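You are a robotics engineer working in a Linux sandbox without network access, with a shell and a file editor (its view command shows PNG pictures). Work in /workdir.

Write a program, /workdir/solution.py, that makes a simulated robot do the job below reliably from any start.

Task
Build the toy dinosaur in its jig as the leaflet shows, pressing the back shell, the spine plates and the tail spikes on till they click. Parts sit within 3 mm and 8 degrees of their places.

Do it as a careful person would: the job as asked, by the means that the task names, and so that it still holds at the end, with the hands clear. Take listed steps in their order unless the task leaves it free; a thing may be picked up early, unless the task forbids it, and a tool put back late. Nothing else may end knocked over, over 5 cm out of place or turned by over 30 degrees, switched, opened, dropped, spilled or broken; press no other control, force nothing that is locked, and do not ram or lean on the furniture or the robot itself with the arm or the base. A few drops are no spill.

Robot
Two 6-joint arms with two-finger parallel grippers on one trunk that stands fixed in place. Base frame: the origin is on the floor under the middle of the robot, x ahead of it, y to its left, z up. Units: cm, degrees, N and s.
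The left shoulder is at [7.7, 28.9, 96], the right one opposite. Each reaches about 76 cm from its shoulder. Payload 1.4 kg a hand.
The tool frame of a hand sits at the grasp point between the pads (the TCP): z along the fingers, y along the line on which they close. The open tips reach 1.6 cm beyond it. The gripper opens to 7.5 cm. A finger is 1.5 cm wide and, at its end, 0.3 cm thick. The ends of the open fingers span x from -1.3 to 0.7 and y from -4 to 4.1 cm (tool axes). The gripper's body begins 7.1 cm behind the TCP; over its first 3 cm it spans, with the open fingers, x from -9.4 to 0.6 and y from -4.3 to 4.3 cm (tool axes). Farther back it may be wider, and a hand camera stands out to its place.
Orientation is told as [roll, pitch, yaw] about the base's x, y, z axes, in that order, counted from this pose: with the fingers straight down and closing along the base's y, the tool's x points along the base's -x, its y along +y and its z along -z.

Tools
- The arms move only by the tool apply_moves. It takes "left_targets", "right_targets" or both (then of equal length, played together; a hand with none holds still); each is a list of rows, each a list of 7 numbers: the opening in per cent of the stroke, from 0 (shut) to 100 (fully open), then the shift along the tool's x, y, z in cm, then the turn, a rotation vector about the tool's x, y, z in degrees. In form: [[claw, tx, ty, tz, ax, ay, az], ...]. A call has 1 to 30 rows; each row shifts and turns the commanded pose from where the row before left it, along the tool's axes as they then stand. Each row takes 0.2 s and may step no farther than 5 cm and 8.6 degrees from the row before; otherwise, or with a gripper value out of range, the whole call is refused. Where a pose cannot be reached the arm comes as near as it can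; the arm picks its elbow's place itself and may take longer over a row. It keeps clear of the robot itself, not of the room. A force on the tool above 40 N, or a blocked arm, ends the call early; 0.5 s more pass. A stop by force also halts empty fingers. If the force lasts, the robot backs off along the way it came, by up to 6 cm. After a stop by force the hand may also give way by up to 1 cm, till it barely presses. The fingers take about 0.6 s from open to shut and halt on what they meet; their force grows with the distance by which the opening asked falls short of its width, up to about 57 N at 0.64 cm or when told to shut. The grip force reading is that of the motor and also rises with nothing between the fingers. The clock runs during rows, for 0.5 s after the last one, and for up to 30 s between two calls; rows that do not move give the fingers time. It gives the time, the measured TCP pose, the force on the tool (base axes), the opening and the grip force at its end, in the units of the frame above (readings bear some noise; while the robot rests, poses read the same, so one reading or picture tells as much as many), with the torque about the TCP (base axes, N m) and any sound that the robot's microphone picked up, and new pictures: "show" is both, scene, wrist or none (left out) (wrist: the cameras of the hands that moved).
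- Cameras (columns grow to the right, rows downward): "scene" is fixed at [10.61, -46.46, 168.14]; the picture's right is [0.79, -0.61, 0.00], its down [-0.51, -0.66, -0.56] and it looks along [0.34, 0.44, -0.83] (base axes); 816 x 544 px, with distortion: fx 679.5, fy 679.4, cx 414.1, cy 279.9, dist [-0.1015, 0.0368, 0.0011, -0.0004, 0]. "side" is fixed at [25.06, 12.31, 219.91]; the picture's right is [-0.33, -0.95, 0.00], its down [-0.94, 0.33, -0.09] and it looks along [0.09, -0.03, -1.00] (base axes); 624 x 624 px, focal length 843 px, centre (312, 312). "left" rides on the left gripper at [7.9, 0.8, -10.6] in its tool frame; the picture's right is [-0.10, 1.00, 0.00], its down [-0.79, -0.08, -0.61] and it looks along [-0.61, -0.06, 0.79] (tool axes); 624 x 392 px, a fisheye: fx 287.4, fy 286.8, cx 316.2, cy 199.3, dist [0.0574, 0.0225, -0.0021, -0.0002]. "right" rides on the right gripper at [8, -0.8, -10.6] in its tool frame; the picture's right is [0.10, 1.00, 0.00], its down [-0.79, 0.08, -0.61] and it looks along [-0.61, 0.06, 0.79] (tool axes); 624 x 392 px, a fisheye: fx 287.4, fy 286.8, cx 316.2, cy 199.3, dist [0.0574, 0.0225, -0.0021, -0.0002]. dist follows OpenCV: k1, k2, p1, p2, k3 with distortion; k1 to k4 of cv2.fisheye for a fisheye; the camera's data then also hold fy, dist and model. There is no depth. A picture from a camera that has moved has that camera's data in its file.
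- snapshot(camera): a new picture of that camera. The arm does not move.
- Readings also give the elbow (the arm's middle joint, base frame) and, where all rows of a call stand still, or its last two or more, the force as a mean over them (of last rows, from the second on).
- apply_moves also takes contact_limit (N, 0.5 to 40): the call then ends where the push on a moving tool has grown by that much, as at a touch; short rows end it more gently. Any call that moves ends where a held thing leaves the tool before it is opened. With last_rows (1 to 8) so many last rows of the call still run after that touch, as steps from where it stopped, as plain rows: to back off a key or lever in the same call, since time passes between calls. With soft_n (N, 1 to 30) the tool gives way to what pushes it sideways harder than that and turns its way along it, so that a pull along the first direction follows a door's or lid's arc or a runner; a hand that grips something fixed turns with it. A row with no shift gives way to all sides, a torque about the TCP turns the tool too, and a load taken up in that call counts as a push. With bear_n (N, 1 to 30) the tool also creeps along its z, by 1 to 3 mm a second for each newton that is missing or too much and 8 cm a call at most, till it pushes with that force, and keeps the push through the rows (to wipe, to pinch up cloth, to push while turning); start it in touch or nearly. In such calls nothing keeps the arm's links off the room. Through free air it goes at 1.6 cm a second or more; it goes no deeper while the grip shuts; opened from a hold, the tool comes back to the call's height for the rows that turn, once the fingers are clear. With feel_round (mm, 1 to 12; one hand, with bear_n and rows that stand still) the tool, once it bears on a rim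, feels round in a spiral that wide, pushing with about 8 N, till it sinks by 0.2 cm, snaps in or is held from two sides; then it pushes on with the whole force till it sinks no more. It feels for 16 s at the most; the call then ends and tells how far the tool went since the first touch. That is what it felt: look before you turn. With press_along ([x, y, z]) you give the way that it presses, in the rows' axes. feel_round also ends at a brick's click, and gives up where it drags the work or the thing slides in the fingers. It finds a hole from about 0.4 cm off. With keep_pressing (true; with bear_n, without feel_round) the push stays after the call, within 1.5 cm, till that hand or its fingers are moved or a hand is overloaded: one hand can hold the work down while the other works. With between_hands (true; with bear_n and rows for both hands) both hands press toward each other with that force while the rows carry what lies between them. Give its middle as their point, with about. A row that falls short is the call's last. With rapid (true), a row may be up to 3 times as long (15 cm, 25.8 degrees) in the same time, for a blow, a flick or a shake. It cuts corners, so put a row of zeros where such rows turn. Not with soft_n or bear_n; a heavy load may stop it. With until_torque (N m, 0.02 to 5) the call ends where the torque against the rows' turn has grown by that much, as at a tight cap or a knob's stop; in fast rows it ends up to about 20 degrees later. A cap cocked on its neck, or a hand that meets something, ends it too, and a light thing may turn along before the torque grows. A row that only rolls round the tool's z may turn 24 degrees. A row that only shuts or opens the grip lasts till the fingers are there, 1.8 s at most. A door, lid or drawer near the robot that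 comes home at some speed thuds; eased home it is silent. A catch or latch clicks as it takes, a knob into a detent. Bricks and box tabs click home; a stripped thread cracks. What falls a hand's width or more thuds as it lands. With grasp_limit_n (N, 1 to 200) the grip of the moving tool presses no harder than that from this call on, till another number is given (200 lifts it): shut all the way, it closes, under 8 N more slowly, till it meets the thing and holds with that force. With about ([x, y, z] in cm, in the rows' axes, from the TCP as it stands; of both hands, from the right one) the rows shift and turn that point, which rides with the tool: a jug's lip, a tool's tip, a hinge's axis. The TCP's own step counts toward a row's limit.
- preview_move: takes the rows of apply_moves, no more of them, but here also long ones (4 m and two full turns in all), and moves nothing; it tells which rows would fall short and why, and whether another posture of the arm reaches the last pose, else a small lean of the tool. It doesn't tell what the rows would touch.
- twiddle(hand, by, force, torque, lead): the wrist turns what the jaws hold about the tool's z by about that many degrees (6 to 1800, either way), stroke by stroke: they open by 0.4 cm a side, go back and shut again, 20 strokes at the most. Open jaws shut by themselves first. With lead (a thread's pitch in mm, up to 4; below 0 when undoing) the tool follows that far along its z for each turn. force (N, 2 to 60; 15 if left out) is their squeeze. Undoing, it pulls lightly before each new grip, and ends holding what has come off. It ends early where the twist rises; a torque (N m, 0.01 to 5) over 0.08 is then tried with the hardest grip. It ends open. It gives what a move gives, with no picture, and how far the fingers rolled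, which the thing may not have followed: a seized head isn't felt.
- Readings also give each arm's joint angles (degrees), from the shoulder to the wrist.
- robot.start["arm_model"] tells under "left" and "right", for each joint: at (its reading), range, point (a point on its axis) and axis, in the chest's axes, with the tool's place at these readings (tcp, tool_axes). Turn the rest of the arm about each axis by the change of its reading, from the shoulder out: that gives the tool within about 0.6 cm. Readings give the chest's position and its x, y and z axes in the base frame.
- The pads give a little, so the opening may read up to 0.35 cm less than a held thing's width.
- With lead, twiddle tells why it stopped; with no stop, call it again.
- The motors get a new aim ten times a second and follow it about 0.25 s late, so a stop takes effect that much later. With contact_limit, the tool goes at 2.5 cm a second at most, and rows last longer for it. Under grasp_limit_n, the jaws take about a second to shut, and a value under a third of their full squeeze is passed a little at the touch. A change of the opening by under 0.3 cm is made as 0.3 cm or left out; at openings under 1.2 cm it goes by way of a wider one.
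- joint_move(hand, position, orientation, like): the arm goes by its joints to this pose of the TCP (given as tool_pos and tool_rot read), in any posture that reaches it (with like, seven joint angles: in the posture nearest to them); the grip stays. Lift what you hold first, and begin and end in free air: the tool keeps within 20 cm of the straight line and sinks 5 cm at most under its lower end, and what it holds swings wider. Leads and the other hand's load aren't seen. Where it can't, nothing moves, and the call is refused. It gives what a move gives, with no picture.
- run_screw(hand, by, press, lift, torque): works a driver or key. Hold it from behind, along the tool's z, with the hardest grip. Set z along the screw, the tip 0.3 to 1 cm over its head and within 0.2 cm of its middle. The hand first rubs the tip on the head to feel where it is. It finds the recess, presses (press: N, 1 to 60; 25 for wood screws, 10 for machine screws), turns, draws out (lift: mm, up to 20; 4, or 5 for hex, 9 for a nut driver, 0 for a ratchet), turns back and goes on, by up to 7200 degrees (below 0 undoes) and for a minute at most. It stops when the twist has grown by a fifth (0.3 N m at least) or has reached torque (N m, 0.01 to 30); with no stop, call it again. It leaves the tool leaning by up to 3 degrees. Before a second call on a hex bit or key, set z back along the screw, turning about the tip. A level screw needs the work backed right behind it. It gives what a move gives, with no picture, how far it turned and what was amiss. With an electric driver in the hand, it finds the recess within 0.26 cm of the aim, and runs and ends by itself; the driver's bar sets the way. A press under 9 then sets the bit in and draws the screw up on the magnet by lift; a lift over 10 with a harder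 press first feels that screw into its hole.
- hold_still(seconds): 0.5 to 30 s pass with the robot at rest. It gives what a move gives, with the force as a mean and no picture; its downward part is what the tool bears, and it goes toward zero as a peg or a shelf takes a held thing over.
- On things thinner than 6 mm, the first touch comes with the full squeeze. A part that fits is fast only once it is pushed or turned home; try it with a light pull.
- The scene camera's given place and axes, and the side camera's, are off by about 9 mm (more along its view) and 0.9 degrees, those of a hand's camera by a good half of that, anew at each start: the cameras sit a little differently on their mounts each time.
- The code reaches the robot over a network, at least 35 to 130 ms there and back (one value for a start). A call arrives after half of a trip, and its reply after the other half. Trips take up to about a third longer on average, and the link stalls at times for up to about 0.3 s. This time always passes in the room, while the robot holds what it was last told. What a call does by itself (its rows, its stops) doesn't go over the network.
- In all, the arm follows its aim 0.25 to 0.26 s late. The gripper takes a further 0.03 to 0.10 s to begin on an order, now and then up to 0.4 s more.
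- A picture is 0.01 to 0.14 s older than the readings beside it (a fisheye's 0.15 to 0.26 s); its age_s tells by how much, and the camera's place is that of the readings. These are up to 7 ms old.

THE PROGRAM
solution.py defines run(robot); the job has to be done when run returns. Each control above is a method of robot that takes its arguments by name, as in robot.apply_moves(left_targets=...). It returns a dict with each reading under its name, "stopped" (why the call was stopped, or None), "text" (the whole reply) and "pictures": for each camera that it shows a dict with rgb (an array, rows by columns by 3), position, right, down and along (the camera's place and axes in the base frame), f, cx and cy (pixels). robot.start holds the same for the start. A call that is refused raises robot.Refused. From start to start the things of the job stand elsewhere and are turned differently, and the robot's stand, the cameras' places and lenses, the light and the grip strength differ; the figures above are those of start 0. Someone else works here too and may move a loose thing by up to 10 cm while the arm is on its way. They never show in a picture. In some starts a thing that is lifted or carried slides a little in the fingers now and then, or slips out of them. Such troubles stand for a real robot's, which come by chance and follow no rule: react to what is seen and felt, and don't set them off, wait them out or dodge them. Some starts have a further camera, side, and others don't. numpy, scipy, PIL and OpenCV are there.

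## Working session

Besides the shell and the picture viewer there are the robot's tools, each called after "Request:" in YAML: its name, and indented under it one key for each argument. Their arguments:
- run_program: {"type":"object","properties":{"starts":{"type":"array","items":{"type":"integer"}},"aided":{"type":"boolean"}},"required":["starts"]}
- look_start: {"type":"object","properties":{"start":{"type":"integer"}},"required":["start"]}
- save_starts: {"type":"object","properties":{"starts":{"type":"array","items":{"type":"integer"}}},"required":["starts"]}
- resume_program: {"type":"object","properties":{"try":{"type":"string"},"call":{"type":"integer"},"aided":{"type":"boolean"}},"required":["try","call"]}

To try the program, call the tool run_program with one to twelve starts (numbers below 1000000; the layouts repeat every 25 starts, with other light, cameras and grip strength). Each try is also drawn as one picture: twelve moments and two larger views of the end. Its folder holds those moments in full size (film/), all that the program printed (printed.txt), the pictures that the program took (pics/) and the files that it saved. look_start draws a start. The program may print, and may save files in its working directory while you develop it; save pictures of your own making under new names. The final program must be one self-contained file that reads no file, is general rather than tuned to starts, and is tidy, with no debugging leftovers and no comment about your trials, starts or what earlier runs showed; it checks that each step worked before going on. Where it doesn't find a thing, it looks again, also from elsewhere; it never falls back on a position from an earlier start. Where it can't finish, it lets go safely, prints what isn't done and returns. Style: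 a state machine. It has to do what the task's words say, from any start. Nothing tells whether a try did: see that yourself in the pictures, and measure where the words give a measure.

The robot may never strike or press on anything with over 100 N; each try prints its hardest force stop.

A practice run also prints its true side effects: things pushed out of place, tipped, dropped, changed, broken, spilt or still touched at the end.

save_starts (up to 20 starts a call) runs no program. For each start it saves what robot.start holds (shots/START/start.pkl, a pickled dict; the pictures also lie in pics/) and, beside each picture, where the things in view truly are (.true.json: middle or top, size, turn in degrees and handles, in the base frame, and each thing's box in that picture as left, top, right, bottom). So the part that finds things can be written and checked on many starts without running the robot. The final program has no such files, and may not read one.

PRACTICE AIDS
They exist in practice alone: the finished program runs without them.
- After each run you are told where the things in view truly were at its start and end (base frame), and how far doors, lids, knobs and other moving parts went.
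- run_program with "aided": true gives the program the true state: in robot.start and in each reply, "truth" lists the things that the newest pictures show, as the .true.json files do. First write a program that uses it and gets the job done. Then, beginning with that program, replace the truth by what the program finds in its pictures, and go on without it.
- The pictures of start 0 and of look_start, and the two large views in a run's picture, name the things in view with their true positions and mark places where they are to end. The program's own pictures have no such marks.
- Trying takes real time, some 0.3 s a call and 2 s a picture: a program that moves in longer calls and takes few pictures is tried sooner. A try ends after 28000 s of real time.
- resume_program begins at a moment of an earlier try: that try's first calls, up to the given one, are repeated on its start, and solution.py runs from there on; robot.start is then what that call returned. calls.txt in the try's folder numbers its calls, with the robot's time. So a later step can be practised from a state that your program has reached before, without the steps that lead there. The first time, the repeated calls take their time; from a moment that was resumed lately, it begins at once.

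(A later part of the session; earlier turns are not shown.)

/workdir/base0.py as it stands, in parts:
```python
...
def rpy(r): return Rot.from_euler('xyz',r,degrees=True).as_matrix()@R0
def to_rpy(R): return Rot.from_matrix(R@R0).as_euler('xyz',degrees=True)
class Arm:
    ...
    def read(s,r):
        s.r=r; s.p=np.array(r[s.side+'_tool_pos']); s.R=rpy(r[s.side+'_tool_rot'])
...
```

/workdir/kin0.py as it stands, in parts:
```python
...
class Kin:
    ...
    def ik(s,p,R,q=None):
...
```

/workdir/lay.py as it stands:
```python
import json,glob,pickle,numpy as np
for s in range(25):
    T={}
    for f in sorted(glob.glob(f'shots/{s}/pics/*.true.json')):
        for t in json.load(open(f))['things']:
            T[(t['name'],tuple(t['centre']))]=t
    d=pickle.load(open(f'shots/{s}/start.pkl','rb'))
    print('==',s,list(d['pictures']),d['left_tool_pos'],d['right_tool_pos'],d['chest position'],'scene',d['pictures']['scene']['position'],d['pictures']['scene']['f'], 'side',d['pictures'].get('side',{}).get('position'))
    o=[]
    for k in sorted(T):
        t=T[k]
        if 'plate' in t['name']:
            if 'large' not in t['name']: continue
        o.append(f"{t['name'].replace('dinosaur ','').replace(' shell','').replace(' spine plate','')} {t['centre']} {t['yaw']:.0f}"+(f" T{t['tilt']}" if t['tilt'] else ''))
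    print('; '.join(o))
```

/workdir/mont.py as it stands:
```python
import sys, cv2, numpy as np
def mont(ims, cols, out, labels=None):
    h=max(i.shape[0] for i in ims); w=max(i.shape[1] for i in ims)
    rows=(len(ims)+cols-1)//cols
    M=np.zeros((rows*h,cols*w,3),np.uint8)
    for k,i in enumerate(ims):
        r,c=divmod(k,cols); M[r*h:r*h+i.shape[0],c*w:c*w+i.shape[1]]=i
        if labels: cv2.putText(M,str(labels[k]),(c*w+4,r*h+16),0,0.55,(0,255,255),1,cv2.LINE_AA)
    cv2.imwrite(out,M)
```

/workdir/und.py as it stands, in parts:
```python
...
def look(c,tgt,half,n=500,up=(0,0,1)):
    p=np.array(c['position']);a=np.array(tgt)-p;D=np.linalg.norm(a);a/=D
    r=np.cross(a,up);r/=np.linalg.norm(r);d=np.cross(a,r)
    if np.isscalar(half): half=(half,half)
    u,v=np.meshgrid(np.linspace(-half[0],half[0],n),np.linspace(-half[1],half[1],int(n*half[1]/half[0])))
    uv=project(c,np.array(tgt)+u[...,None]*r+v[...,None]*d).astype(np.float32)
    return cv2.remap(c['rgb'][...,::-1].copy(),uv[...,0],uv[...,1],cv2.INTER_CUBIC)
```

Request:
run_program:
  starts: [20]

```text
start 20: the program ran to its end; ended at 52 s after 65 calls; force stops 0; side effects: none; picture: runs/005_start20/film.png
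truly, at the start (base frame, cm): belly shell middle [23.8, 49.2, 74.1], turned -146.0 degrees; dinosaur leg middle [19.6, 22.6, 75.6], turned 66.0 degrees; dinosaur leg middle [33.6, 55.3, 75.6], turned 180.0 degrees; dinosaur leg middle [27.6, 37.9, 75.6], turned -175.0 degrees; dinosaur leg middle [57.4, 43.9, 74.8], turned -174.0 degrees; dinosaur head middle [26.5, -24.0, 74.1], turned 153.0 degrees; dinosaur tail middle [24.8, 6.8, 74.1], turned -87.0 degrees; back shell middle [40.2, 44.4, 74.9], turned 41.0 degrees; small spine plate middle [41.0, -11.0, 74.6], turned -90.0 degrees; medium spine plate middle [41.0, -21.0, 74.9], turned -90.0 degrees; large spine plate middle [46.5, -11.0, 75.2], turned -90.0 degrees; medium spine plate middle [41.0, -6.0, 74.9], turned -90.0 degrees; small spine plate middle [46.5, -6.0, 74.6], turned -90.0 degrees; medium spine plate middle [46.5, -16.0, 74.9], turned -90.0 degrees; small spine plate middle [41.0, -16.0, 74.6], turned -90.0 degrees; small spine plate middle [46.5, -21.0, 74.6], turned -90.0 degrees
truly, at the end (base frame, cm): belly shell middle [23.8, 49.2, 74.1], turned -146.0 degrees; dinosaur leg middle [19.6, 22.6, 75.6], turned 66.0 degrees; dinosaur leg middle [33.6, 55.3, 75.6], turned 180.0 degrees; dinosaur leg middle [27.6, 37.9, 75.6], turned -175.0 degrees; dinosaur leg middle [57.4, 43.9, 74.8], turned -174.0 degrees; dinosaur head middle [26.5, -24.0, 74.1], turned 153.0 degrees; dinosaur tail middle [24.8, 6.8, 74.1], turned -87.0 degrees; back shell middle [40.2, 44.4, 74.9], turned 41.0 degrees; small spine plate middle [41.0, -11.0, 74.6], turned -90.0 degrees; medium spine plate middle [41.0, -21.0, 74.9], turned -90.0 degrees; large spine plate middle [46.5, -11.0, 75.2], turned -90.0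 degrees; medium spine plate middle [41.0, -6.0, 74.9], turned -90.0 degrees; small spine plate middle [46.5, -6.0, 74.6], turned -90.0 degrees; medium spine plate middle [46.5, -16.0, 74.9], turned -90.0 degrees; small spine plate middle [41.0, -16.0, 74.6], turned -90.0 degrees; small spine plate middle [46.5, -21.0, 74.6], turned -90.0 degrees
, 0.0] F [3.4, 0.3, -0.4] w 7.5 t 33.6 None
left cmd [40.  30.2 90. ] [0. 0. 0.] got [39.94 30.44 89.82] [0.3, 0.7, 0.0] F [3.1, 1.4, 0.7] w 7.5 t 34.4 None
left cmd [40.  30.1 90. ] [0. 0. 0.] got [39.95 30.35 89.79] [0.3, 0.7, -0.1] F [3.7, 1.3, 0.3] w 7.5 t 35.1 None
left cmd [40. 30. 90.] [0. 0. 0.] got [39.96 30.3  89.79] [0.3, 0.6, -0.1] F [3.7, 0.4, -0.2] w 7.5 t 35.9 None
left cmd [40. 30. 90.] [0. 0. 0.] got [39.95 30.31 89.78] [0.3, 0.7, -0.1] F [1.5, 0.9, 0.1] w 7.5 t 36.6 None
left cmd [40.  30.  89.9] [0. 0. 0.] got [39.99 30.3  89.77] [0.3, 0.6, -0.1] F [1.3, 0.5, -0.1] w 7.5 t 37.4 None
left cmd [40.  30.  89.8] [0. 0. 0.] got [40.04 30.21 89.75] [0.3, 0.4, -0.2] F [2.8, 0.8, 1.1] w 7.5 t 38.1 None
left cmd [40.  30.  89.7] [0. 0. 0.] got [40.03 30.2  89.71] [0.3, 0.4, -0.2] F [2.7, 0.9, 0.6] w 7.5 t 38.9 None
left cmd [40.  30.  89.6] [0. 0. 0.] got [40.03 30.24 89.56] [0.3, 0.4, -0.1] F [6.4, 0.0, 1.2] w 7.5 t 39.6 None
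left cmd [40.  30.  89.5] [0. 0. 0.] got [40.05 30.19 89.52] [0.3, 0.3, -0.1] F [2.9, -0.1, 0.3] w 7.5 t 40.4 None
left cmd [40.  30.  89.4] [0. 0. 0.] got [40.09 30.15 89.44] [0.3, 0.2, -0.1] F [2.6, 0.7, 0.5] w 7.5 t 41.1 None
left cmd [40.  30.  89.3] [0. 0. 0.] got [40.05 30.18 89.36] [0.3, 0.3, -0.1] F [3.3, 0.1, -0.2] w 7.5 t 41.9 None
left cmd [40.  30.  89.3] [0. 0. 0.] got [40.05 30.17 89.36] [0.3, 0.3, -0.1] F [2.8, 0.1, 0.6] w 7.5 t 42.6 None
left cmd [40.  30.  89.4] [0. 0. 0.] got [40.02 30.2  89.36] [0.3, 0.3, -0.1] F [1.7, 0.9, 0.8] w 7.5 t 43.4 None
left cmd [40.  30.  89.5] [0. 0. 0.] got [40.03 30.2  89.36] [0.3, 0.3, -0.1] F [2.0, 0.0, 0.4] w 7.5 t 44.1 None
left cmd [40.  30.  89.6] [0. 0. 0.] got [40.   30.2  89.37] [0.3, 0.4, -0.1] F [0.3, -0.1, -0.2] w 7.5 t 44.9 None
left cmd [40.  30.  89.7] [0. 0. 0.] got [40.   30.2  89.39] [0.3, 0.3, -0.1] F [1.7, 0.3, -0.7] w 7.5 t 45.6 None
left cmd [40.  30.  89.8] [0. 0. 0.] got [39.92 30.16 89.42] [0.3, 0.4, -0.1] F [4.1, 0.7, -0.2] w 7.5 t 46.4 None
left cmd [40.  30.  89.9] [0. 0. 0.] got [39.86 30.16 89.42] [0.3, 0.6, -0.1] F [-0.7, 1.2, -1.3] w 7.5 t 47.2 None
left cmd [40. 30. 90.] [0. 0. 0.] got [39.78 30.19 89.47] [0.3, 0.9, -0.1] F [-1.6, 0.2, -1.7] w 7.5 t 47.9 None
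time: 51.5
left_tool_pos: [39.81, 30.18, 89.48]
left_tool_rot: [0.3, 0.8, -0.1]
left_wrist_force: [-0.5, 0.7, -1.8]
left_mean force: [0.23, 0.33, -1.46]
left_width: 7.5
left_joint angles: [-0.1, 27.1, 0.0, 90.5, 63.2, 90.3, -0.2]
dict_keys(['stopped', 'text', 'taken', 'pictures']) taken
```

```bash
cd /workdir; cut -c1-700 $(ls -d runs/* | tail -1)/printed.txt | sed 's/ \[0. 0. 0.\]//; s/left cmd//; s/w 7.5//'
```

```text
['Refused', 'start']
 [40. 30. 90.] got [39.79 30.01 90.19] [0.4, 0.1, 0.1] F [-5.7, -1.0, -1.9]  t 1.8 None
{'stopped': None, 'text': 'every row is in reach', 'every row is in reach': '', 'pictures': {}}
{'stopped': None, 'text': 'left hand would fall short: row 2 (row 2: joint 4 at its end (1 is at the shoulder); short by 8.8 cm and 0.0 degrees; no clear posture reaches the last pose from here; it does with the tool turned by [21.0, -21.0, 0.0] degrees about the base axes)', 'left hand would fall short': 'row 2 (row 2: joint 4 at its end (1 is at the shoulder); short by 8.8 cm and 0.0 degrees; no clear posture reaches the last pose from here; it does with the tool turned by [21.0, -21.0, 0.0] degrees about the base axes)', 'pictures': {}}
{'stopped': None, 'text': "left hand would fall short: row 2, 3 (row 2: the arm would meet the robot's body; short by 1.4 cm and 0.0 degrees; no clear posture reaches the last pose from here; it does with the tool turned by [-21.0, 21.0, 0.0] degrees about the base axes)", 'left hand would fall short': "row 2, 3 (row 2: the arm would meet the robot's body; short by 1.4 cm and 0.0 degrees; no clear posture reaches the last pose from here; it does with the tool turned by [-21.0, 21.0, 0.0] degrees about the base axes)", 'pictures': {}}
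 [60. 30. 90.] got [54.44 30.13 90.32] [0.4, -8.0, 0.2] F [-14.9, -0.9, -5.6]  t 3.5 None
time: 3.5
left_tool_pos: [54.44, 30.13, 90.32]
left_tool_rot: [0.4, -8.0, 0.2]
left_wrist_force: [-14.9, -0.9, -5.6]
left_width: 7.5
left_joint angles: [-0.1, 59.7, 0.0, 31.7, 80.6, 90.4, 0.1]
left hand out of reach, approached as far as the arm can: row 5 (row 5: joint 4 at its end (1 is at the shoulder); short by 3.0 cm and 0.0 degrees)
left joints allow a turn about the tool's z of: [120.0, -120.0]
time: 4.9
left_tool_pos: [39.88, 30.09, 89.78]
left_tool_rot: [0.4, 1.5, 0.1]
left_wrist_force: [6.8, -0.7, -0.2]
left_width: 7.5
left_joint angles: [0.0, 27.8, 0.0, 88.9, 64.7, 90.4, 0.1]
 [40. 30. 90.] got [40.02 30.09 89.66] [0.4, 1.1, 0.1] F [5.7, 0.5, 0.8]  t 5.8 None
 [40. 30. 90.] got [40.02 30.09 89.66] [0.4, 1.0, 0.1] F [6.3, 0.3, 1.2]  t 6.6 None
 [40.1 30.  90. ] got [40.09 30.1  89.62] [0.4, 0.9, 0.1] F [5.4, -0.1, 0.2]  t 7.3 None
 [40.2 30.  90. ] got [40.06 30.07 89.61] [0.4, 1.0, 0.1] F [2.2, -0.6, -0.3]  t 8.1 None
 [40.3 30.  90. ] got [40.05 30.11 89.61] [0.4, 1.0, 0.1] F [-1.7, 0.7, -1.7]  t 8.8 None
 [40.4 30.  90. ] got [40.06 30.11 89.61] [0.4, 1.0, 0.1] F [-1.5, -0.8, -1.0]  t 9.6 None
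 [40.5 30.  90. ] got [40.27 30.06 89.8 ] [0.4, 0.5, 0.1] F [-2.2, -0.3, -1.9]  t 10.3 None
 [40.6 30.  90. ] got [40.4  30.1  89.84] [0.4, 0.3, 0.1] F [-3.2, -0.1, -1.1]  t 11.1 None
 [40.7 30.  90. ] got [40.51 30.05 89.97] [0.4, 0.1, 0.1] F [-3.7, -0.7, -1.0]  t 11.8 None
 [40.8 30.  90. ] got [40.63 30.08 90.04] [0.4, -0.1, 0.1] F [-4.3, 0.4, -1.6]  t 12.5 None
 [40.9 30.  90. ] got [40.84 30.06 90.19] [0.4, -0.3, 0.1] F [-5.0, 0.5, -0.5]  t 13.3 None
 [41. 30. 90.] got [40.95 30.08 90.13] [0.4, -0.3, 0.1] F [-5.7, -0.1, -1.2]  t 14.0 None
 [41.1 30.  90. ] got [40.95 30.08 90.14] [0.4, -0.3, 0.1] F [-4.2, -0.3, -1.1]  t 14.8 None
 [41.1 30.  90. ] got [40.95 30.08 90.14] [0.4, -0.4, 0.1] F [-5.0, 0.4, -1.0]  t 15.5 None
 [41. 30. 90.] got [40.94 30.09 90.15] [0.4, -0.3, 0.1] F [-5.2, 0.2, -1.4]  t 16.3 None
 [40.9 30.  90. ] got [40.96 30.1  90.16] [0.4, -0.4, 0.1] F [-0.9, -0.7, -0.3]  t 17.0 None
 [40.8 30.  90. ] got [40.97 30.07 90.17] [0.4, -0.4, 0.1] F [1.9, 0.6, 0.9]  t 17.8 None
 [40.7 30.  90. ] got [40.88 30.08 90.1 ] [0.4, -0.2, 0.1] F [3.7, -0.2, 1.7]  t 18.5 None
 [40.6 30.  90. ] got [40.66 30.1  89.94] [0.4, 0.2, 0.1] F [3.0, -0.2, 0.4]  t 19.3 None
 [40.5 30.  90. ] got [40.51 30.12 89.84] [0.4, 0.5, 0.1] F [4.3, 0.7, 1.4]  t 20.0 None
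 [40.4 30.  90. ] got [40.43 30.11 89.78] [0.4, 0.7, 0.1] F [4.5, 0.3, 0.9]  t 20.8 None
 [40.3 30.  90. ] got [40.26 30.08 89.76] [0.4, 0.8, 0.1] F [3.7, -0.3, 0.4]  t 21.5 None
 [40.2 30.  90. ] got [40.18 30.11 89.77] [0.4, 0.7, 0.1] F [5.3, 0.2, 0.4]  t 22.3 None
 [40.1 30.  90. ] got [40.1  30.13 89.8 ] [0.4, 0.8, 0.1] F [3.6, 0.0, -0.4]  t 23.0 None
 [40. 30. 90.] got [39.94 30.08 89.8 ] [0.4, 0.8, 0.1] F [4.3, -0.4, 0.7]  t 23.8 None
 [40. 30. 90.] got [39.94 30.08 89.8 ] [0.4, 0.8, 0.1] F [4.8, 0.0, 0.6]  t 24.5 None
 [40.  30.1 90. ] got [39.95 30.12 89.79] [0.3, 0.7, 0.1] F [2.9, -0.4, -0.9]  t 25.4 None
 [40.  30.2 90. ] got [40.   30.17 89.79] [0.4, 0.7, 0.2] F [4.2, 0.1, -0.6]  t 26.1 None
 [40.  30.3 90. ] got [39.99 30.26 89.8 ] [0.4, 0.6, 0.2] F [4.3, -0.4, 0.0]  t 26.9 None
 [40.  30.4 90. ] got [39.96 30.38 89.81] [0.4, 0.7, 0.2] F [3.6, -0.8, -0.5]  t 27.6 None
 [40.  30.5 90. ] got [39.99 30.46 89.78] [0.3, 0.7, 0.2] F [0.8, -1.2, -0.6]  t 28.4 None
 [40.  30.6 90. ] got [39.99 30.48 89.79] [0.3, 0.7, 0.2] F [2.9, -0.1, 0.3]  t 29.1 None
 [40.  30.7 90. ] got [39.94 30.63 89.81] [0.3, 0.7, 0.2] F [2.9, -1.9, 0.3]  t 29.9 None
 [40.  30.7 90. ] got [39.94 30.64 89.81] [0.3, 0.7, 0.2] F [2.9, -0.5, -0.5]  t 30.6 None
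 [40.  30.6 90. ] got [39.93 30.57 89.82] [0.3, 0.7, 0.1] F [4.7, 0.7, 0.3]  t 31.4 None
 [40.  30.5 90. ] got [39.95 30.61 89.79] [0.3, 0.7, 0.2] F [1.0, 0.2, -0.7]  t 32.1 None
 [40.  30.4 90. ] got [39.96 30.53 89.8 ] [0.3, 0.7, 0.1] F [2.6, -0.1, 0.2]  t 32.9 None
 [40.  30.3 90. ] got [39.96 30.52 89.8 ] [0.3, 0.7, 0.0] F [3.4, 0.3, -0.4]  t 33.6 None
 [40.  30.2 90. ] got [39.94 30.44 89.82] [0.3, 0.7, 0.0] F [3.1, 1.4, 0.7]  t 34.4 None
 [40.  30.1 90. ] got [39.95 30.35 89.79] [0.3, 0.7, -0.1] F [3.7, 1.3, 0.3]  t 35.1 None
 [40. 30. 90.] got [39.96 30.3  89.79] [0.3, 0.6, -0.1] F [3.7, 0.4, -0.2]  t 35.9 None
 [40. 30. 90.] got [39.95 30.31 89.78] [0.3, 0.7, -0.1] F [1.5, 0.9, 0.1]  t 36.6 None
 [40.  30.  89.9] got [39.99 30.3  89.77] [0.3, 0.6, -0.1] F [1.3, 0.5, -0.1]  t 37.4 None
 [40.  30.  89.8] got [40.04 30.21 89.75] [0.3, 0.4, -0.2] F [2.8, 0.8, 1.1]  t 38.1 None
 [40.  30.  89.7] got [40.03 30.2  89.71] [0.3, 0.4, -0.2] F [2.7, 0.9, 0.6]  t 38.9 None
 [40.  30.  89.6] got [40.03 30.24 89.56] [0.3, 0.4, -0.1] F [6.4, 0.0, 1.2]  t 39.6 None
 [40.  30.  89.5] got [40.05 30.19 89.52] [0.3, 0.3, -0.1] F [2.9, -0.1, 0.3]  t 40.4 None
 [40.  30.  89.4] got [40.09 30.15 89.44] [0.3, 0.2, -0.1] F [2.6, 0.7, 0.5]  t 41.1 None
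 [40.  30.  89.3] got [40.05 30.18 89.36] [0.3, 0.3, -0.1] F [3.3, 0.1, -0.2]  t 41.9 None
 [40.  30.  89.3] got [40.05 30.17 89.36] [0.3, 0.3, -0.1] F [2.8, 0.1, 0.6]  t 42.6 None
 [40.  30.  89.4] got [40.02 30.2  89.36] [0.3, 0.3, -0.1] F [1.7, 0.9, 0.8]  t 43.4 None
 [40.  30.  89.5] got [40.03 30.2  89.36] [0.3, 0.3, -0.1] F [2.0, 0.0, 0.4]  t 44.1 None
 [40.  30.  89.6] got [40.   30.2  89.37] [0.3, 0.4, -0.1] F [0.3, -0.1, -0.2]  t 44.9 None
 [40.  30.  89.7] got [40.   30.2  89.39] [0.3, 0.3, -0.1] F [1.7, 0.3, -0.7]  t 45.6 None
 [40.  30.  89.8] got [39.92 30.16 89.42] [0.3, 0.4, -0.1] F [4.1, 0.7, -0.2]  t 46.4 None
 [40.  30.  89.9] got [39.86 30.16 89.42] [0.3, 0.6, -0.1] F [-0.7, 1.2, -1.3]  t 47.2 None
 [40. 30. 90.] got [39.78 30.19 89.47] [0.3, 0.9, -0.1] F [-1.6, 0.2, -1.7]  t 47.9 None
time: 51.5
left_tool_pos: [39.81, 30.18, 89.48]
left_tool_rot: [0.3, 0.8, -0.1]
left_wrist_force: [-0.5, 0.7, -1.8]
left_mean force: [0.23, 0.33, -1.46]
left_width: 7.5
left_joint angles: [-0.1, 27.1, 0.0, 90.5, 63.2, 90.3, -0.2]
dict_keys(['stopped', 'text', 'taken', 'pictures']) taken
```

```bash
cd /workdir
python3 -c "
import cv2,numpy as np
for s in range(25):
    o=[]
    for c in ('left','right'):
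        g=cv2.imread(f'shots/{s}/pics/000_{c}.png').astype(np.float32).mean(2)
        gx=np.hypot(cv2.Sobel(g,cv2.CV_32F,1,0),cv2.Sobel(g,cv2.CV_32F,0,1));g2=cv2.GaussianBlur(g,(0,0),1.5);gy=np.hypot(cv2.Sobel(g2,cv2.CV_32F,1,0),cv2.Sobel(g2,cv2.CV_32F,0,1))
        m=gy>np.percentile(gy,99); n=np.median(np.abs(g-cv2.blur(g,(3,3))))*1.48
        o.append('%s sharp %.2f noise %.1f mean %.0f'%(c,np.median(gx[m]/gy[m]),n,g.mean()))
    print(s,o)
"
```

```text
0 ['left sharp 1.74 noise 2.0 mean 117', 'right sharp 1.68 noise 1.0 mean 107']
1 ['left sharp 1.87 noise 0.8 mean 130', 'right sharp 1.71 noise 1.3 mean 107']
2 ['left sharp 1.60 noise 1.0 mean 138', 'right sharp 1.86 noise 0.8 mean 98']
3 ['left sharp 1.73 noise 0.9 mean 131', 'right sharp 1.71 noise 1.4 mean 122']
4 ['left sharp 1.84 noise 2.2 mean 145', 'right sharp 1.79 noise 1.4 mean 146']
5 ['left sharp 1.58 noise 1.3 mean 158', 'right sharp 1.87 noise 1.5 mean 135']
6 ['left sharp 1.57 noise 1.0 mean 123', 'right sharp 1.70 noise 0.7 mean 109']
7 ['left sharp 1.80 noise 0.7 mean 110', 'right sharp 1.94 noise 0.9 mean 135']
8 ['left sharp 1.69 noise 0.7 mean 140', 'right sharp 1.53 noise 1.5 mean 103']
9 ['left sharp 1.79 noise 2.2 mean 138', 'right sharp 1.94 noise 2.1 mean 137']
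10 ['left sharp 1.65 noise 0.8 mean 122', 'right sharp 1.93 noise 1.3 mean 108']
11 ['left sharp 1.87 noise 0.8 mean 114', 'right sharp 1.94 noise 1.3 mean 124']
12 ['left sharp 1.65 noise 1.0 mean 151', 'right sharp 1.68 noise 0.7 mean 148']
13 ['left sharp 1.63 noise 0.7 mean 146', 'right sharp 1.97 noise 2.2 mean 137']
14 ['left sharp 1.76 noise 1.0 mean 130', 'right sharp 1.61 noise 1.0 mean 145']
15 ['left sharp 1.97 noise 1.8 mean 156', 'right sharp 1.50 noise 0.7 mean 142']
16 ['left sharp 1.74 noise 2.1 mean 107', 'right sharp 1.70 noise 0.9 mean 124']
17 ['left sharp 1.67 noise 1.9 mean 131', 'right sharp 1.67 noise 1.6 mean 108']
18 ['left sharp 1.75 noise 0.9 mean 122', 'right sharp 1.91 noise 1.6 mean 112']
19 ['left sharp 1.83 noise 0.9 mean 105', 'right sharp 1.57 noise 1.9 mean 112']
20 ['left sharp 1.46 noise 1.3 mean 123', 'right sharp 1.79 noise 0.8 mean 117']
21 ['left sharp 1.84 noise 0.7 mean 162', 'right sharp 1.86 noise 0.9 mean 118']
22 ['left sharp 1.77 noise 0.8 mean 126', 'right sharp 1.61 noise 2.0 mean 116']
23 ['left sharp 1.87 noise 0.8 mean 142', 'right sharp 1.75 noise 0.7 mean 127']
24 ['left sharp 1.92 noise 1.4 mean 144', 'right sharp 1.73 noise 1.5 mean 136']
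```

```bash
cd /workdir; cat > ex_common.py <<'E'
import contextlib,io
class Arm2(Arm):
    def __init__(s,robot,side):
        super().__init__(robot,side); s.K=Kin(robot.start,side)
        s.cam=np.array([7.9,0.8 if side=='left' else -0.8,-10.6])
    def go(s,*a,**k):
        with open('log.txt','a') as f, contextlib.redirect_stdout(f): return super().go(*a,**k)
    def ok(s,p,R):
        q,e=s.K.ik(np.array(p,float),R,np.array([0,40,70,60,90,0.])); return e<.05 and q[2]>15
    def reach(s,p,R):
        n=8;rv=Rot.from_matrix(s.cR.T@R).as_rotvec();rows=[];Rk=s.cR
        for k in range(n):
            rows.append([float(x) for x in [s.claw,*(Rk.T@(p-s.cp)/n),*np.degrees(rv/n)]]); Rk=Rk@Rot.from_rotvec(rv/n).as_matrix()
        return 'every row' in s.robot.preview_move(**{s.side+'_targets':rows})['text']
    def jump(s,p,R):
        try: r=s.robot.joint_move(hand=s.side,position=[float(x) for x in p],orientation=[float(x) for x in to_rpy(R)])
        except s.robot.Refused as e: return False
        s.cp=np.array(p,float);s.cR=R;s.read(r);return True
    def view(s,tgt,yaw,pitch,dist,up=15,zmin=80.,label='',roll=0):
        R=rpy([roll,pitch,yaw]); a=np.radians(37.7-up)
        d=R@np.array([-np.sin(a),0,np.cos(a)])
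        while True:
            p=np.array(tgt)-d*dist-R@s.cam
            if p[2]>=zmin and (p+R@s.cam)[2]>=zmin+2 and (p+R@np.array([-9.4,0,-7]))[2]>zmin+1: break
            dist+=.25
        if not s.ok(p,R): return
        if np.linalg.norm(p-s.cp)>12 and s.cp[2]<85:
            if s.reach(np.r_[s.cp[:2],86],s.cR): s.go(np.r_[s.cp[:2],86],s.cR,rest=0)
        if not s.reach(p,R):
            if s.cp[2]<86 and s.reach(np.r_[s.cp[:2],86],s.cR): s.go(np.r_[s.cp[:2],86],s.cR,rest=0)
            if s.cp[2]<85 or not s.jump(np.r_[p[:2],max(p[2],86)],R) or not s.reach(p,R): return
        r=s.go(p,R,show='wrist',rest=2); s.save(r,label)
    n=0
    def save(s,r,label,side=None):
        pic=r['pictures'][side or s.side]; Arm2.n+=1
        pickle.dump((pic,{k:v for k,v in r.items() if k not in('pictures','text')}),open(f'x{Arm2.n:03d}_{label}.pkl','wb'))
E
cat > mkex.sh <<'E'
cat base0.py > solution.py; sed -n '/^class Kin/,/^if __name__/p' kin0.py | head -n -1 >> solution.py; cat ex_common.py >> solution.py; cat >> solution.py
E
bash mkex.sh <<'E'
def run(robot):
    L=Arm2(robot,'left'); Rr=Arm2(robot,'right')
    Rr.go([35,-30,92],rpy([0,0,0]))
    x=robot.start['left_tool_pos'][1]
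    if x>20:
      for lab,t,ys in (('leg',(40.6,23,75.6),(-96,-51,-6,39,84,129)),('belly',(51.5,39.5,74.5),(94,50,4,-40,-86))):
        for y in ys:
            for p in (15,-20,-50):
                L.view(t,y,p,9,zmin=80.5,label=lab,up=22)
      L.go([L.cp[0],L.cp[1],88],L.cR); L.go([35,35,92],rpy([0,0,0]))
      for lab,t,ys in (('head',(44.7,-32.1,74),(-88,-45,2,45,92)),('tail',(37.3,1.5,74),(-39,5,51,95,141))):
        for y in ys:
            for p in (15,-20,-50):
                Rr.view(t,y,p,9,zmin=78.5 if lab=='head' else 80.5,label=lab,up=22)
    else:
      for lab,t,ys in (('back',(47.9,36.4,75.5),(77,30,-13,-60,-103)),('jig',(35.5,8,76),(-90,-45,0,-135)),('jigh',(35.5,20,76),(-90,-45,0,90))):
        for y in ys:
            for p in (15,-20,-50):
                L.view(t,y,p,9,zmin=80.5,label=lab,up=22)
      L.go([L.cp[0],L.cp[1],88],L.cR); L.go([35,35,92],rpy([0,0,0]))
      for lab,t,ys in (('jigt',(35.5,-6,76),(0,45,90,135)),('rack',(43.7,-23.5,74),(-90,-45,0,45,90))):
        for y in ys:
            for p in (15,-20,-50):
                Rr.view(t,y,p,9,zmin=79.5,label=lab,up=22)
E
```

```text
(no output)
```

Request:
run_program:
  starts: [7,11]

```text
start 7: the program ran to its end; ended at 129 s after 108 calls; force stops 0; side effects: none; picture: runs/006_start7/film.png
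truly, at the start (base frame, cm): belly shell middle [51.5, 39.5, 74.1], turned -86.0 degrees; dinosaur leg middle [40.9, 43.9, 75.6], turned -9.0 degrees; dinosaur leg middle [40.6, 23.0, 75.6], turned 129.0 degrees; dinosaur leg middle [34.5, 47.1, 75.6], turned 27.0 degrees; dinosaur leg middle [37.9, 33.8, 75.6], turned 2.0 degrees; dinosaur head middle [44.7, -32.1, 73.9], turned 92.0 degrees; dinosaur tail middle [37.3, 1.5, 74.1], turned -129.0 degrees; back shell middle [61.5, 46.6, 74.9], turned -96.0 degrees; small spine plate middle [56.0, -16.0, 74.6], turned -90.0 degrees; medium spine plate middle [56.0, -26.0, 74.9], turned -90.0 degrees; large spine plate middle [61.5, -16.0, 75.2], turned -90.0 degrees; medium spine plate middle [56.0, -11.0, 74.9], turned -90.0 degrees; small spine plate middle [61.5, -11.0, 74.6], turned -90.0 degrees; medium spine plate middle [61.5, -21.0, 74.9], turned -90.0 degrees; small spine plate middle [56.0, -21.0, 74.6], turned -90.0 degrees; small spine plate middle [61.5, -26.0, 74.6], turned -90.0 degrees
truly, at the end (base frame, cm): belly shell middle [51.5, 39.5, 74.1], turned -86.0 degrees; dinosaur leg middle [40.9, 43.9, 75.6], turned -9.0 degrees; dinosaur leg middle [40.6, 23.0, 75.6], turned 129.0 degrees; dinosaur leg middle [34.5, 47.1, 75.6], turned 27.0 degrees; dinosaur leg middle [37.9, 33.8, 75.6], turned 2.0 degrees; dinosaur head middle [44.7, -32.1, 73.9], turned 92.0 degrees; dinosaur tail middle [37.3, 1.5, 74.1], turned -129.0 degrees; back shell middle [61.5, 46.6, 74.9], turned -96.0 degrees; small spine plate middle [56.0, -16.0, 74.6], turned -90.0 degrees; medium spine plate middle [56.0, -26.0, 74.9], turned -90.0 degrees; large spine plate middle [61.5, -16.0, 75.2], turned -90.0 degrees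; medium spine plate middle [56.0, -11.0, 74.9], turned -90.0 degrees; small spine plate middle [61.5, -11.0, 74.6], turned -90.0 degrees; medium spine plate middle [61.5, -21.0, 74.9], turned -90.0 degrees; small spine plate middle [56.0, -21.0, 74.6], turned -90.0 degrees; small spine plate middle [61.5, -26.0, 74.6], turned -90.0 degrees

start 11: the program ran to its end; ended at 157 s after 123 calls; force stops 0; side effects: none; picture: runs/006_start11/film.png
truly, at the start (base frame, cm): belly shell middle [24.8, 22.1, 74.1], turned -78.0 degrees; dinosaur leg middle [36.2, 39.7, 75.6], turned -87.0 degrees; dinosaur leg middle [19.0, 37.9, 75.6], turned 31.0 degrees; dinosaur leg middle [49.1, 13.4, 75.6], turned 125.0 degrees; dinosaur leg middle [46.3, 24.0, 75.6], turned -111.0 degrees; dinosaur head middle [28.3, -21.8, 74.1], turned -104.0 degrees; dinosaur tail middle [25.2, -1.1, 74.1], turned -111.0 degrees; back shell middle [47.9, 36.4, 74.9], turned -103.0 degrees; small spine plate middle [41.0, -21.0, 74.6], turned -90.0 degrees; medium spine plate middle [41.0, -31.0, 74.9], turned -90.0 degrees; large spine plate middle [46.5, -21.0, 75.2], turned -90.0 degrees; medium spine plate middle [41.0, -16.0, 74.9], turned -90.0 degrees; small spine plate middle [46.5, -16.0, 74.6], turned -90.0 degrees; medium spine plate middle [46.5, -26.0, 74.9], turned -90.0 degrees; small spine plate middle [41.0, -26.0, 74.6], turned -90.0 degrees; small spine plate middle [46.5, -31.0, 74.6], turned -90.0 degrees
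truly, at the end (base frame, cm): belly shell middle [24.8, 22.1, 74.1], turned -78.0 degrees; dinosaur leg middle [36.2, 39.7, 75.6], turned -87.0 degrees; dinosaur leg middle [19.0, 37.9, 75.6], turned 31.0 degrees; dinosaur leg middle [49.1, 13.4, 75.6], turned 125.0 degrees; dinosaur leg middle [46.3, 24.0, 75.6], turned -111.0 degrees; dinosaur head middle [28.3, -21.8, 74.1], turned -104.0 degrees; dinosaur tail middle [25.2, -1.1, 74.1], turned -111.0 degrees; back shell middle [47.9, 36.4, 74.9], turned -103.0 degrees; small spine plate middle [41.0, -21.0, 74.6], turned -90.0 degrees; medium spine plate middle [41.0, -31.0, 74.9], turned -90.0 degrees; large spine plate middle [46.5, -21.0, 75.2], turned -92.0 degrees; medium spine plate middle [41.0, -16.0, 74.9], turned -90.0 degrees; small spine plate middle [46.5, -16.0, 74.6], turned -90.0 degrees; medium spine plate middle [46.5, -26.0, 74.9], turned -90.0 degrees; small spine plate middle [41.0, -26.0, 74.6], turned -90.0 degrees; small spine plate middle [46.5, -31.0, 74.6], turned -90.0 degrees
```

```bash
cd /workdir; for d in $(ls -d runs/* | tail -2); do echo $d; ls $d | grep pkl | tr '\n' ' '; done
```

```text
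runs/006_start11
x001_back.pkl x002_back.pkl x003_back.pkl x004_back.pkl x005_back.pkl x006_back.pkl x007_back.pkl x008_back.pkl x009_back.pkl x010_back.pkl x011_back.pkl x012_back.pkl x013_jig.pkl x014_jig.pkl x015_jig.pkl x016_jig.pkl x017_jig.pkl x018_jig.pkl x019_jig.pkl x020_jig.pkl x021_jig.pkl x022_jig.pkl x023_jig.pkl x024_jigh.pkl x025_jigh.pkl x026_jigh.pkl x027_jigh.pkl x028_jigh.pkl x029_jigh.pkl x030_jigh.pkl x031_jigh.pkl x032_jigh.pkl x033_jigh.pkl x034_jigh.pkl x035_jigt.pkl x036_jigt.pkl x037_jigt.pkl x038_jigt.pkl x039_jigt.pkl x040_jigt.pkl x041_jigt.pkl x042_jigt.pkl x043_jigt.pkl x044_jigt.pkl x045_rack.pkl x046_rack.pkl x047_rack.pkl x048_rack.pkl x049_rack.pkl x050_rack.pkl x051_rack.pkl x052_rack.pkl x053_rack.pkl x054_rack.pkl x055_rack.pkl x056_rack.pkl x057_rack.pkl runs/006_start7
x001_leg.pkl x002_leg.pkl x003_leg.pkl x004_leg.pkl x005_leg.pkl x006_leg.pkl x007_leg.pkl x008_leg.pkl x009_leg.pkl x010_leg.pkl x011_leg.pkl x012_leg.pkl x013_leg.pkl x014_leg.pkl x015_belly.pkl x016_belly.pkl x017_belly.pkl x018_belly.pkl x019_belly.pkl x020_belly.pkl x021_belly.pkl x022_belly.pkl x023_belly.pkl x024_belly.pkl x025_belly.pkl x026_head.pkl x027_head.pkl x028_head.pkl x029_head.pkl x030_head.pkl x031_head.pkl x032_head.pkl x033_head.pkl x034_head.pkl x035_head.pkl x036_head.pkl x037_head.pkl x038_head.pkl x039_tail.pkl x040_tail.pkl x041_tail.pkl x042_tail.pkl x043_tail.pkl x044_tail.pkl x045_tail.pkl x046_tail.pkl x047_tail.pkl x048_tail.pkl 
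```

```bash
cd /workdir; cat > vw.py <<'E'
from mont import *; from und import *
import glob,sys
def vw(run,lab,tgt,half,n,cols,ks=None,out='v/a.png'):
    fs=sorted(glob.glob(f'runs/{run}/x*_{lab}.pkl'))
    if ks: fs=[f for f in fs if int(f.split('/x')[-1][:3]) in ks]
    ims=[look(pickle.load(open(f,'rb'))[0],tgt,half,n) for f in fs]
    ims=[(255*(i/255.)**.8).astype(np.uint8) for i in ims]
    mont(ims,cols,out,[f.split('/x')[-1][:3] for f in fs])
E
python3 -c "
from vw import *
vw('006_start7','leg',(40.6,23,75.6),(3.2,4),260,5)
vw('006_start7','belly',(51.5,39.5,74.3),(8.5,6),560,3,out='v/b.png',ks=[15,17,18,19,20,21,22,23,24])
"
```

```text
(no output)
```

View /workdir/v/a.png

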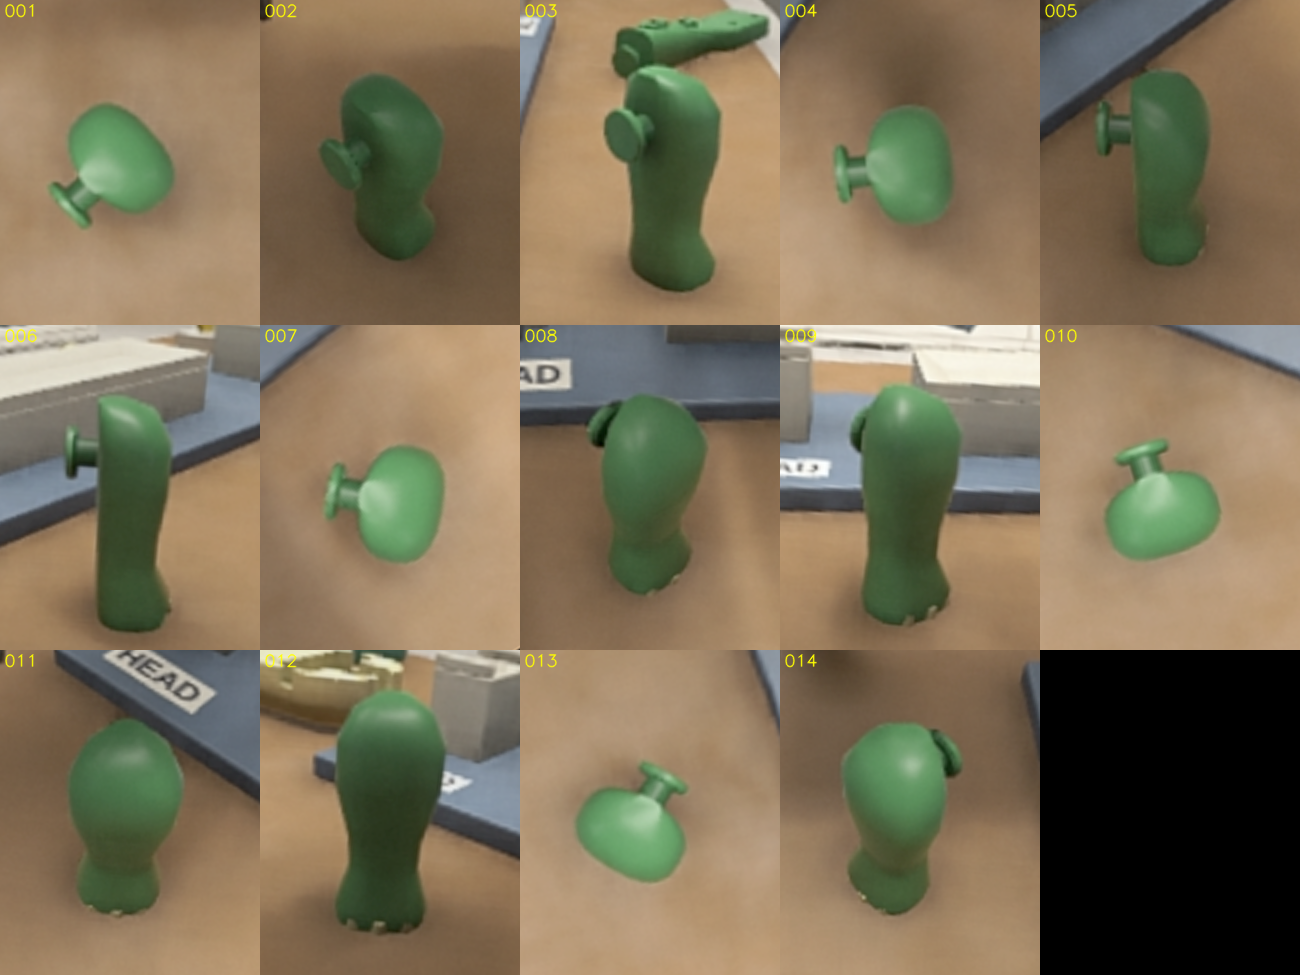

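View /workdir/v/b.png

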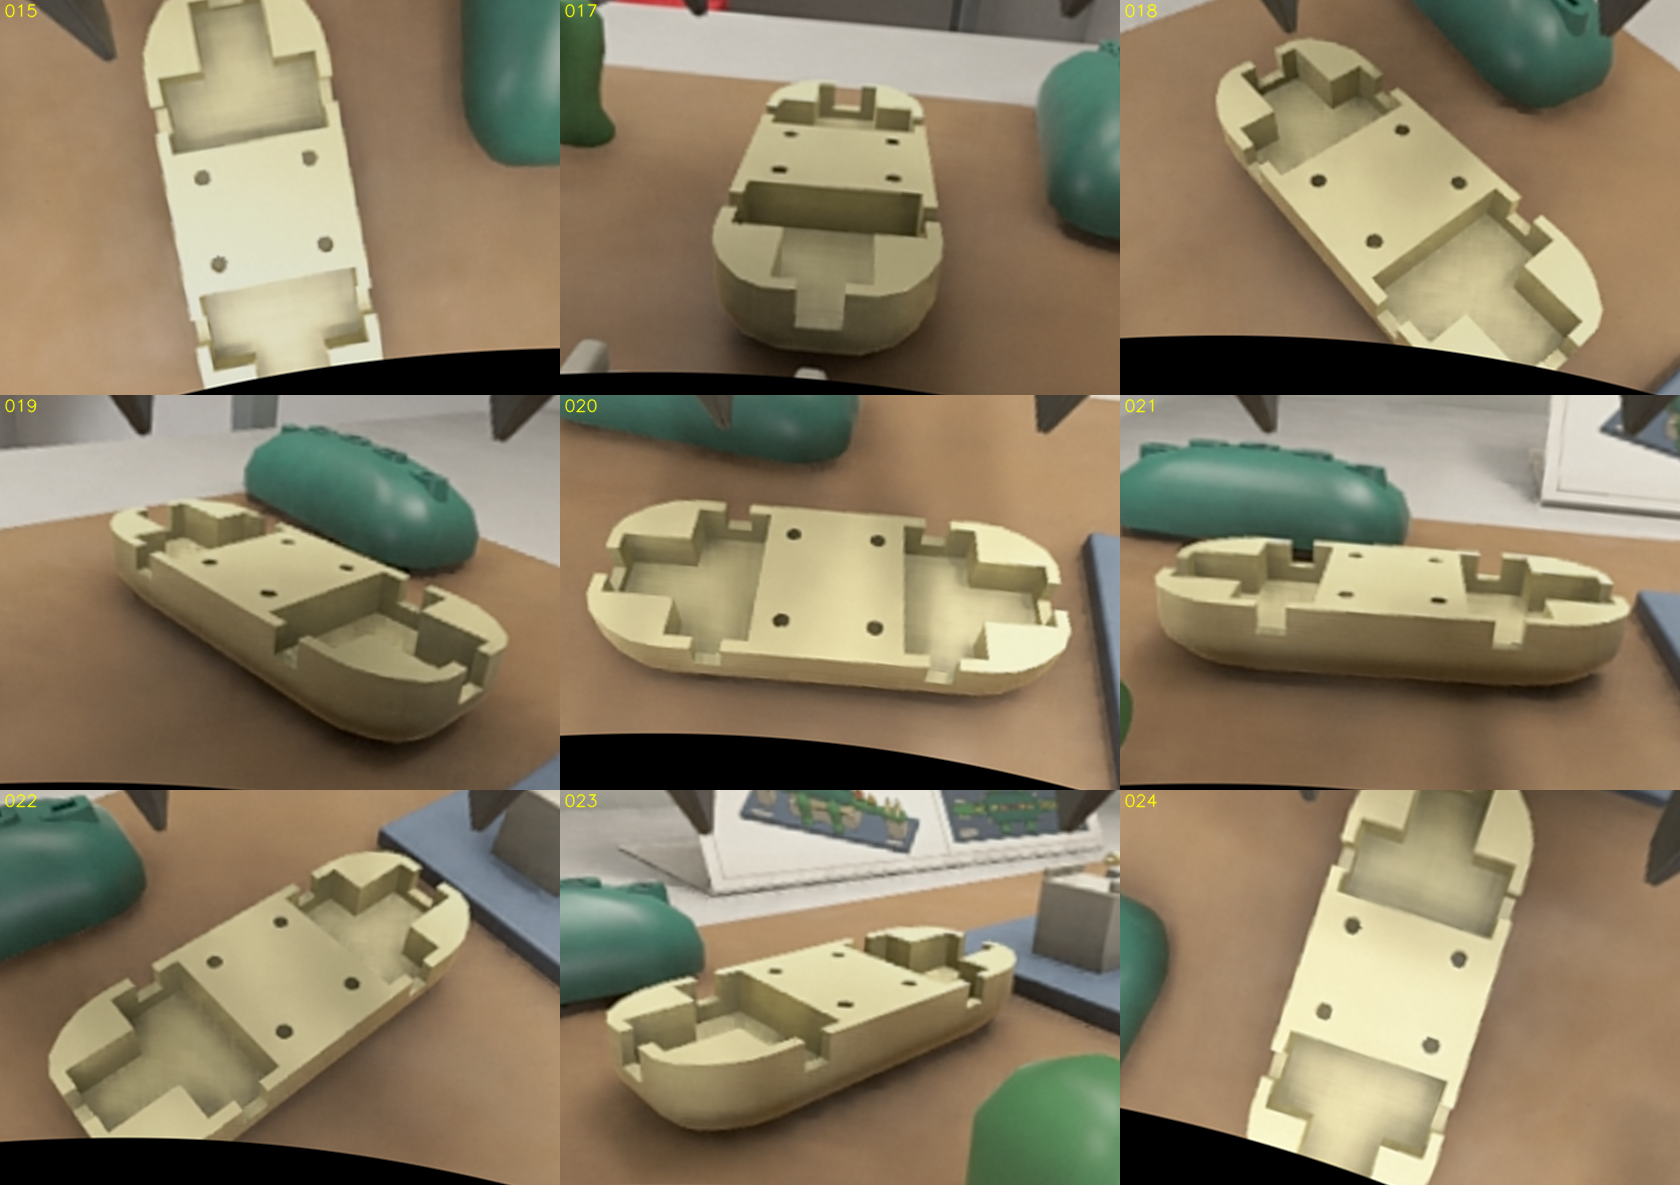

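```bash
cd /workdir; python3 -c "
from vw import *
vw('006_start7','head',(44.7,-32.1,74),(5.5,4),400,4,ks=[26,28,29,30,31,32,33,34,35,36,37,38])
vw('006_start7','tail',(37.3,1.5,74.1),(8,5),530,3,out='v/b.png',ks=[39,41,42,43,44,45,46,47,48])
"
```

```text
(no output)
```

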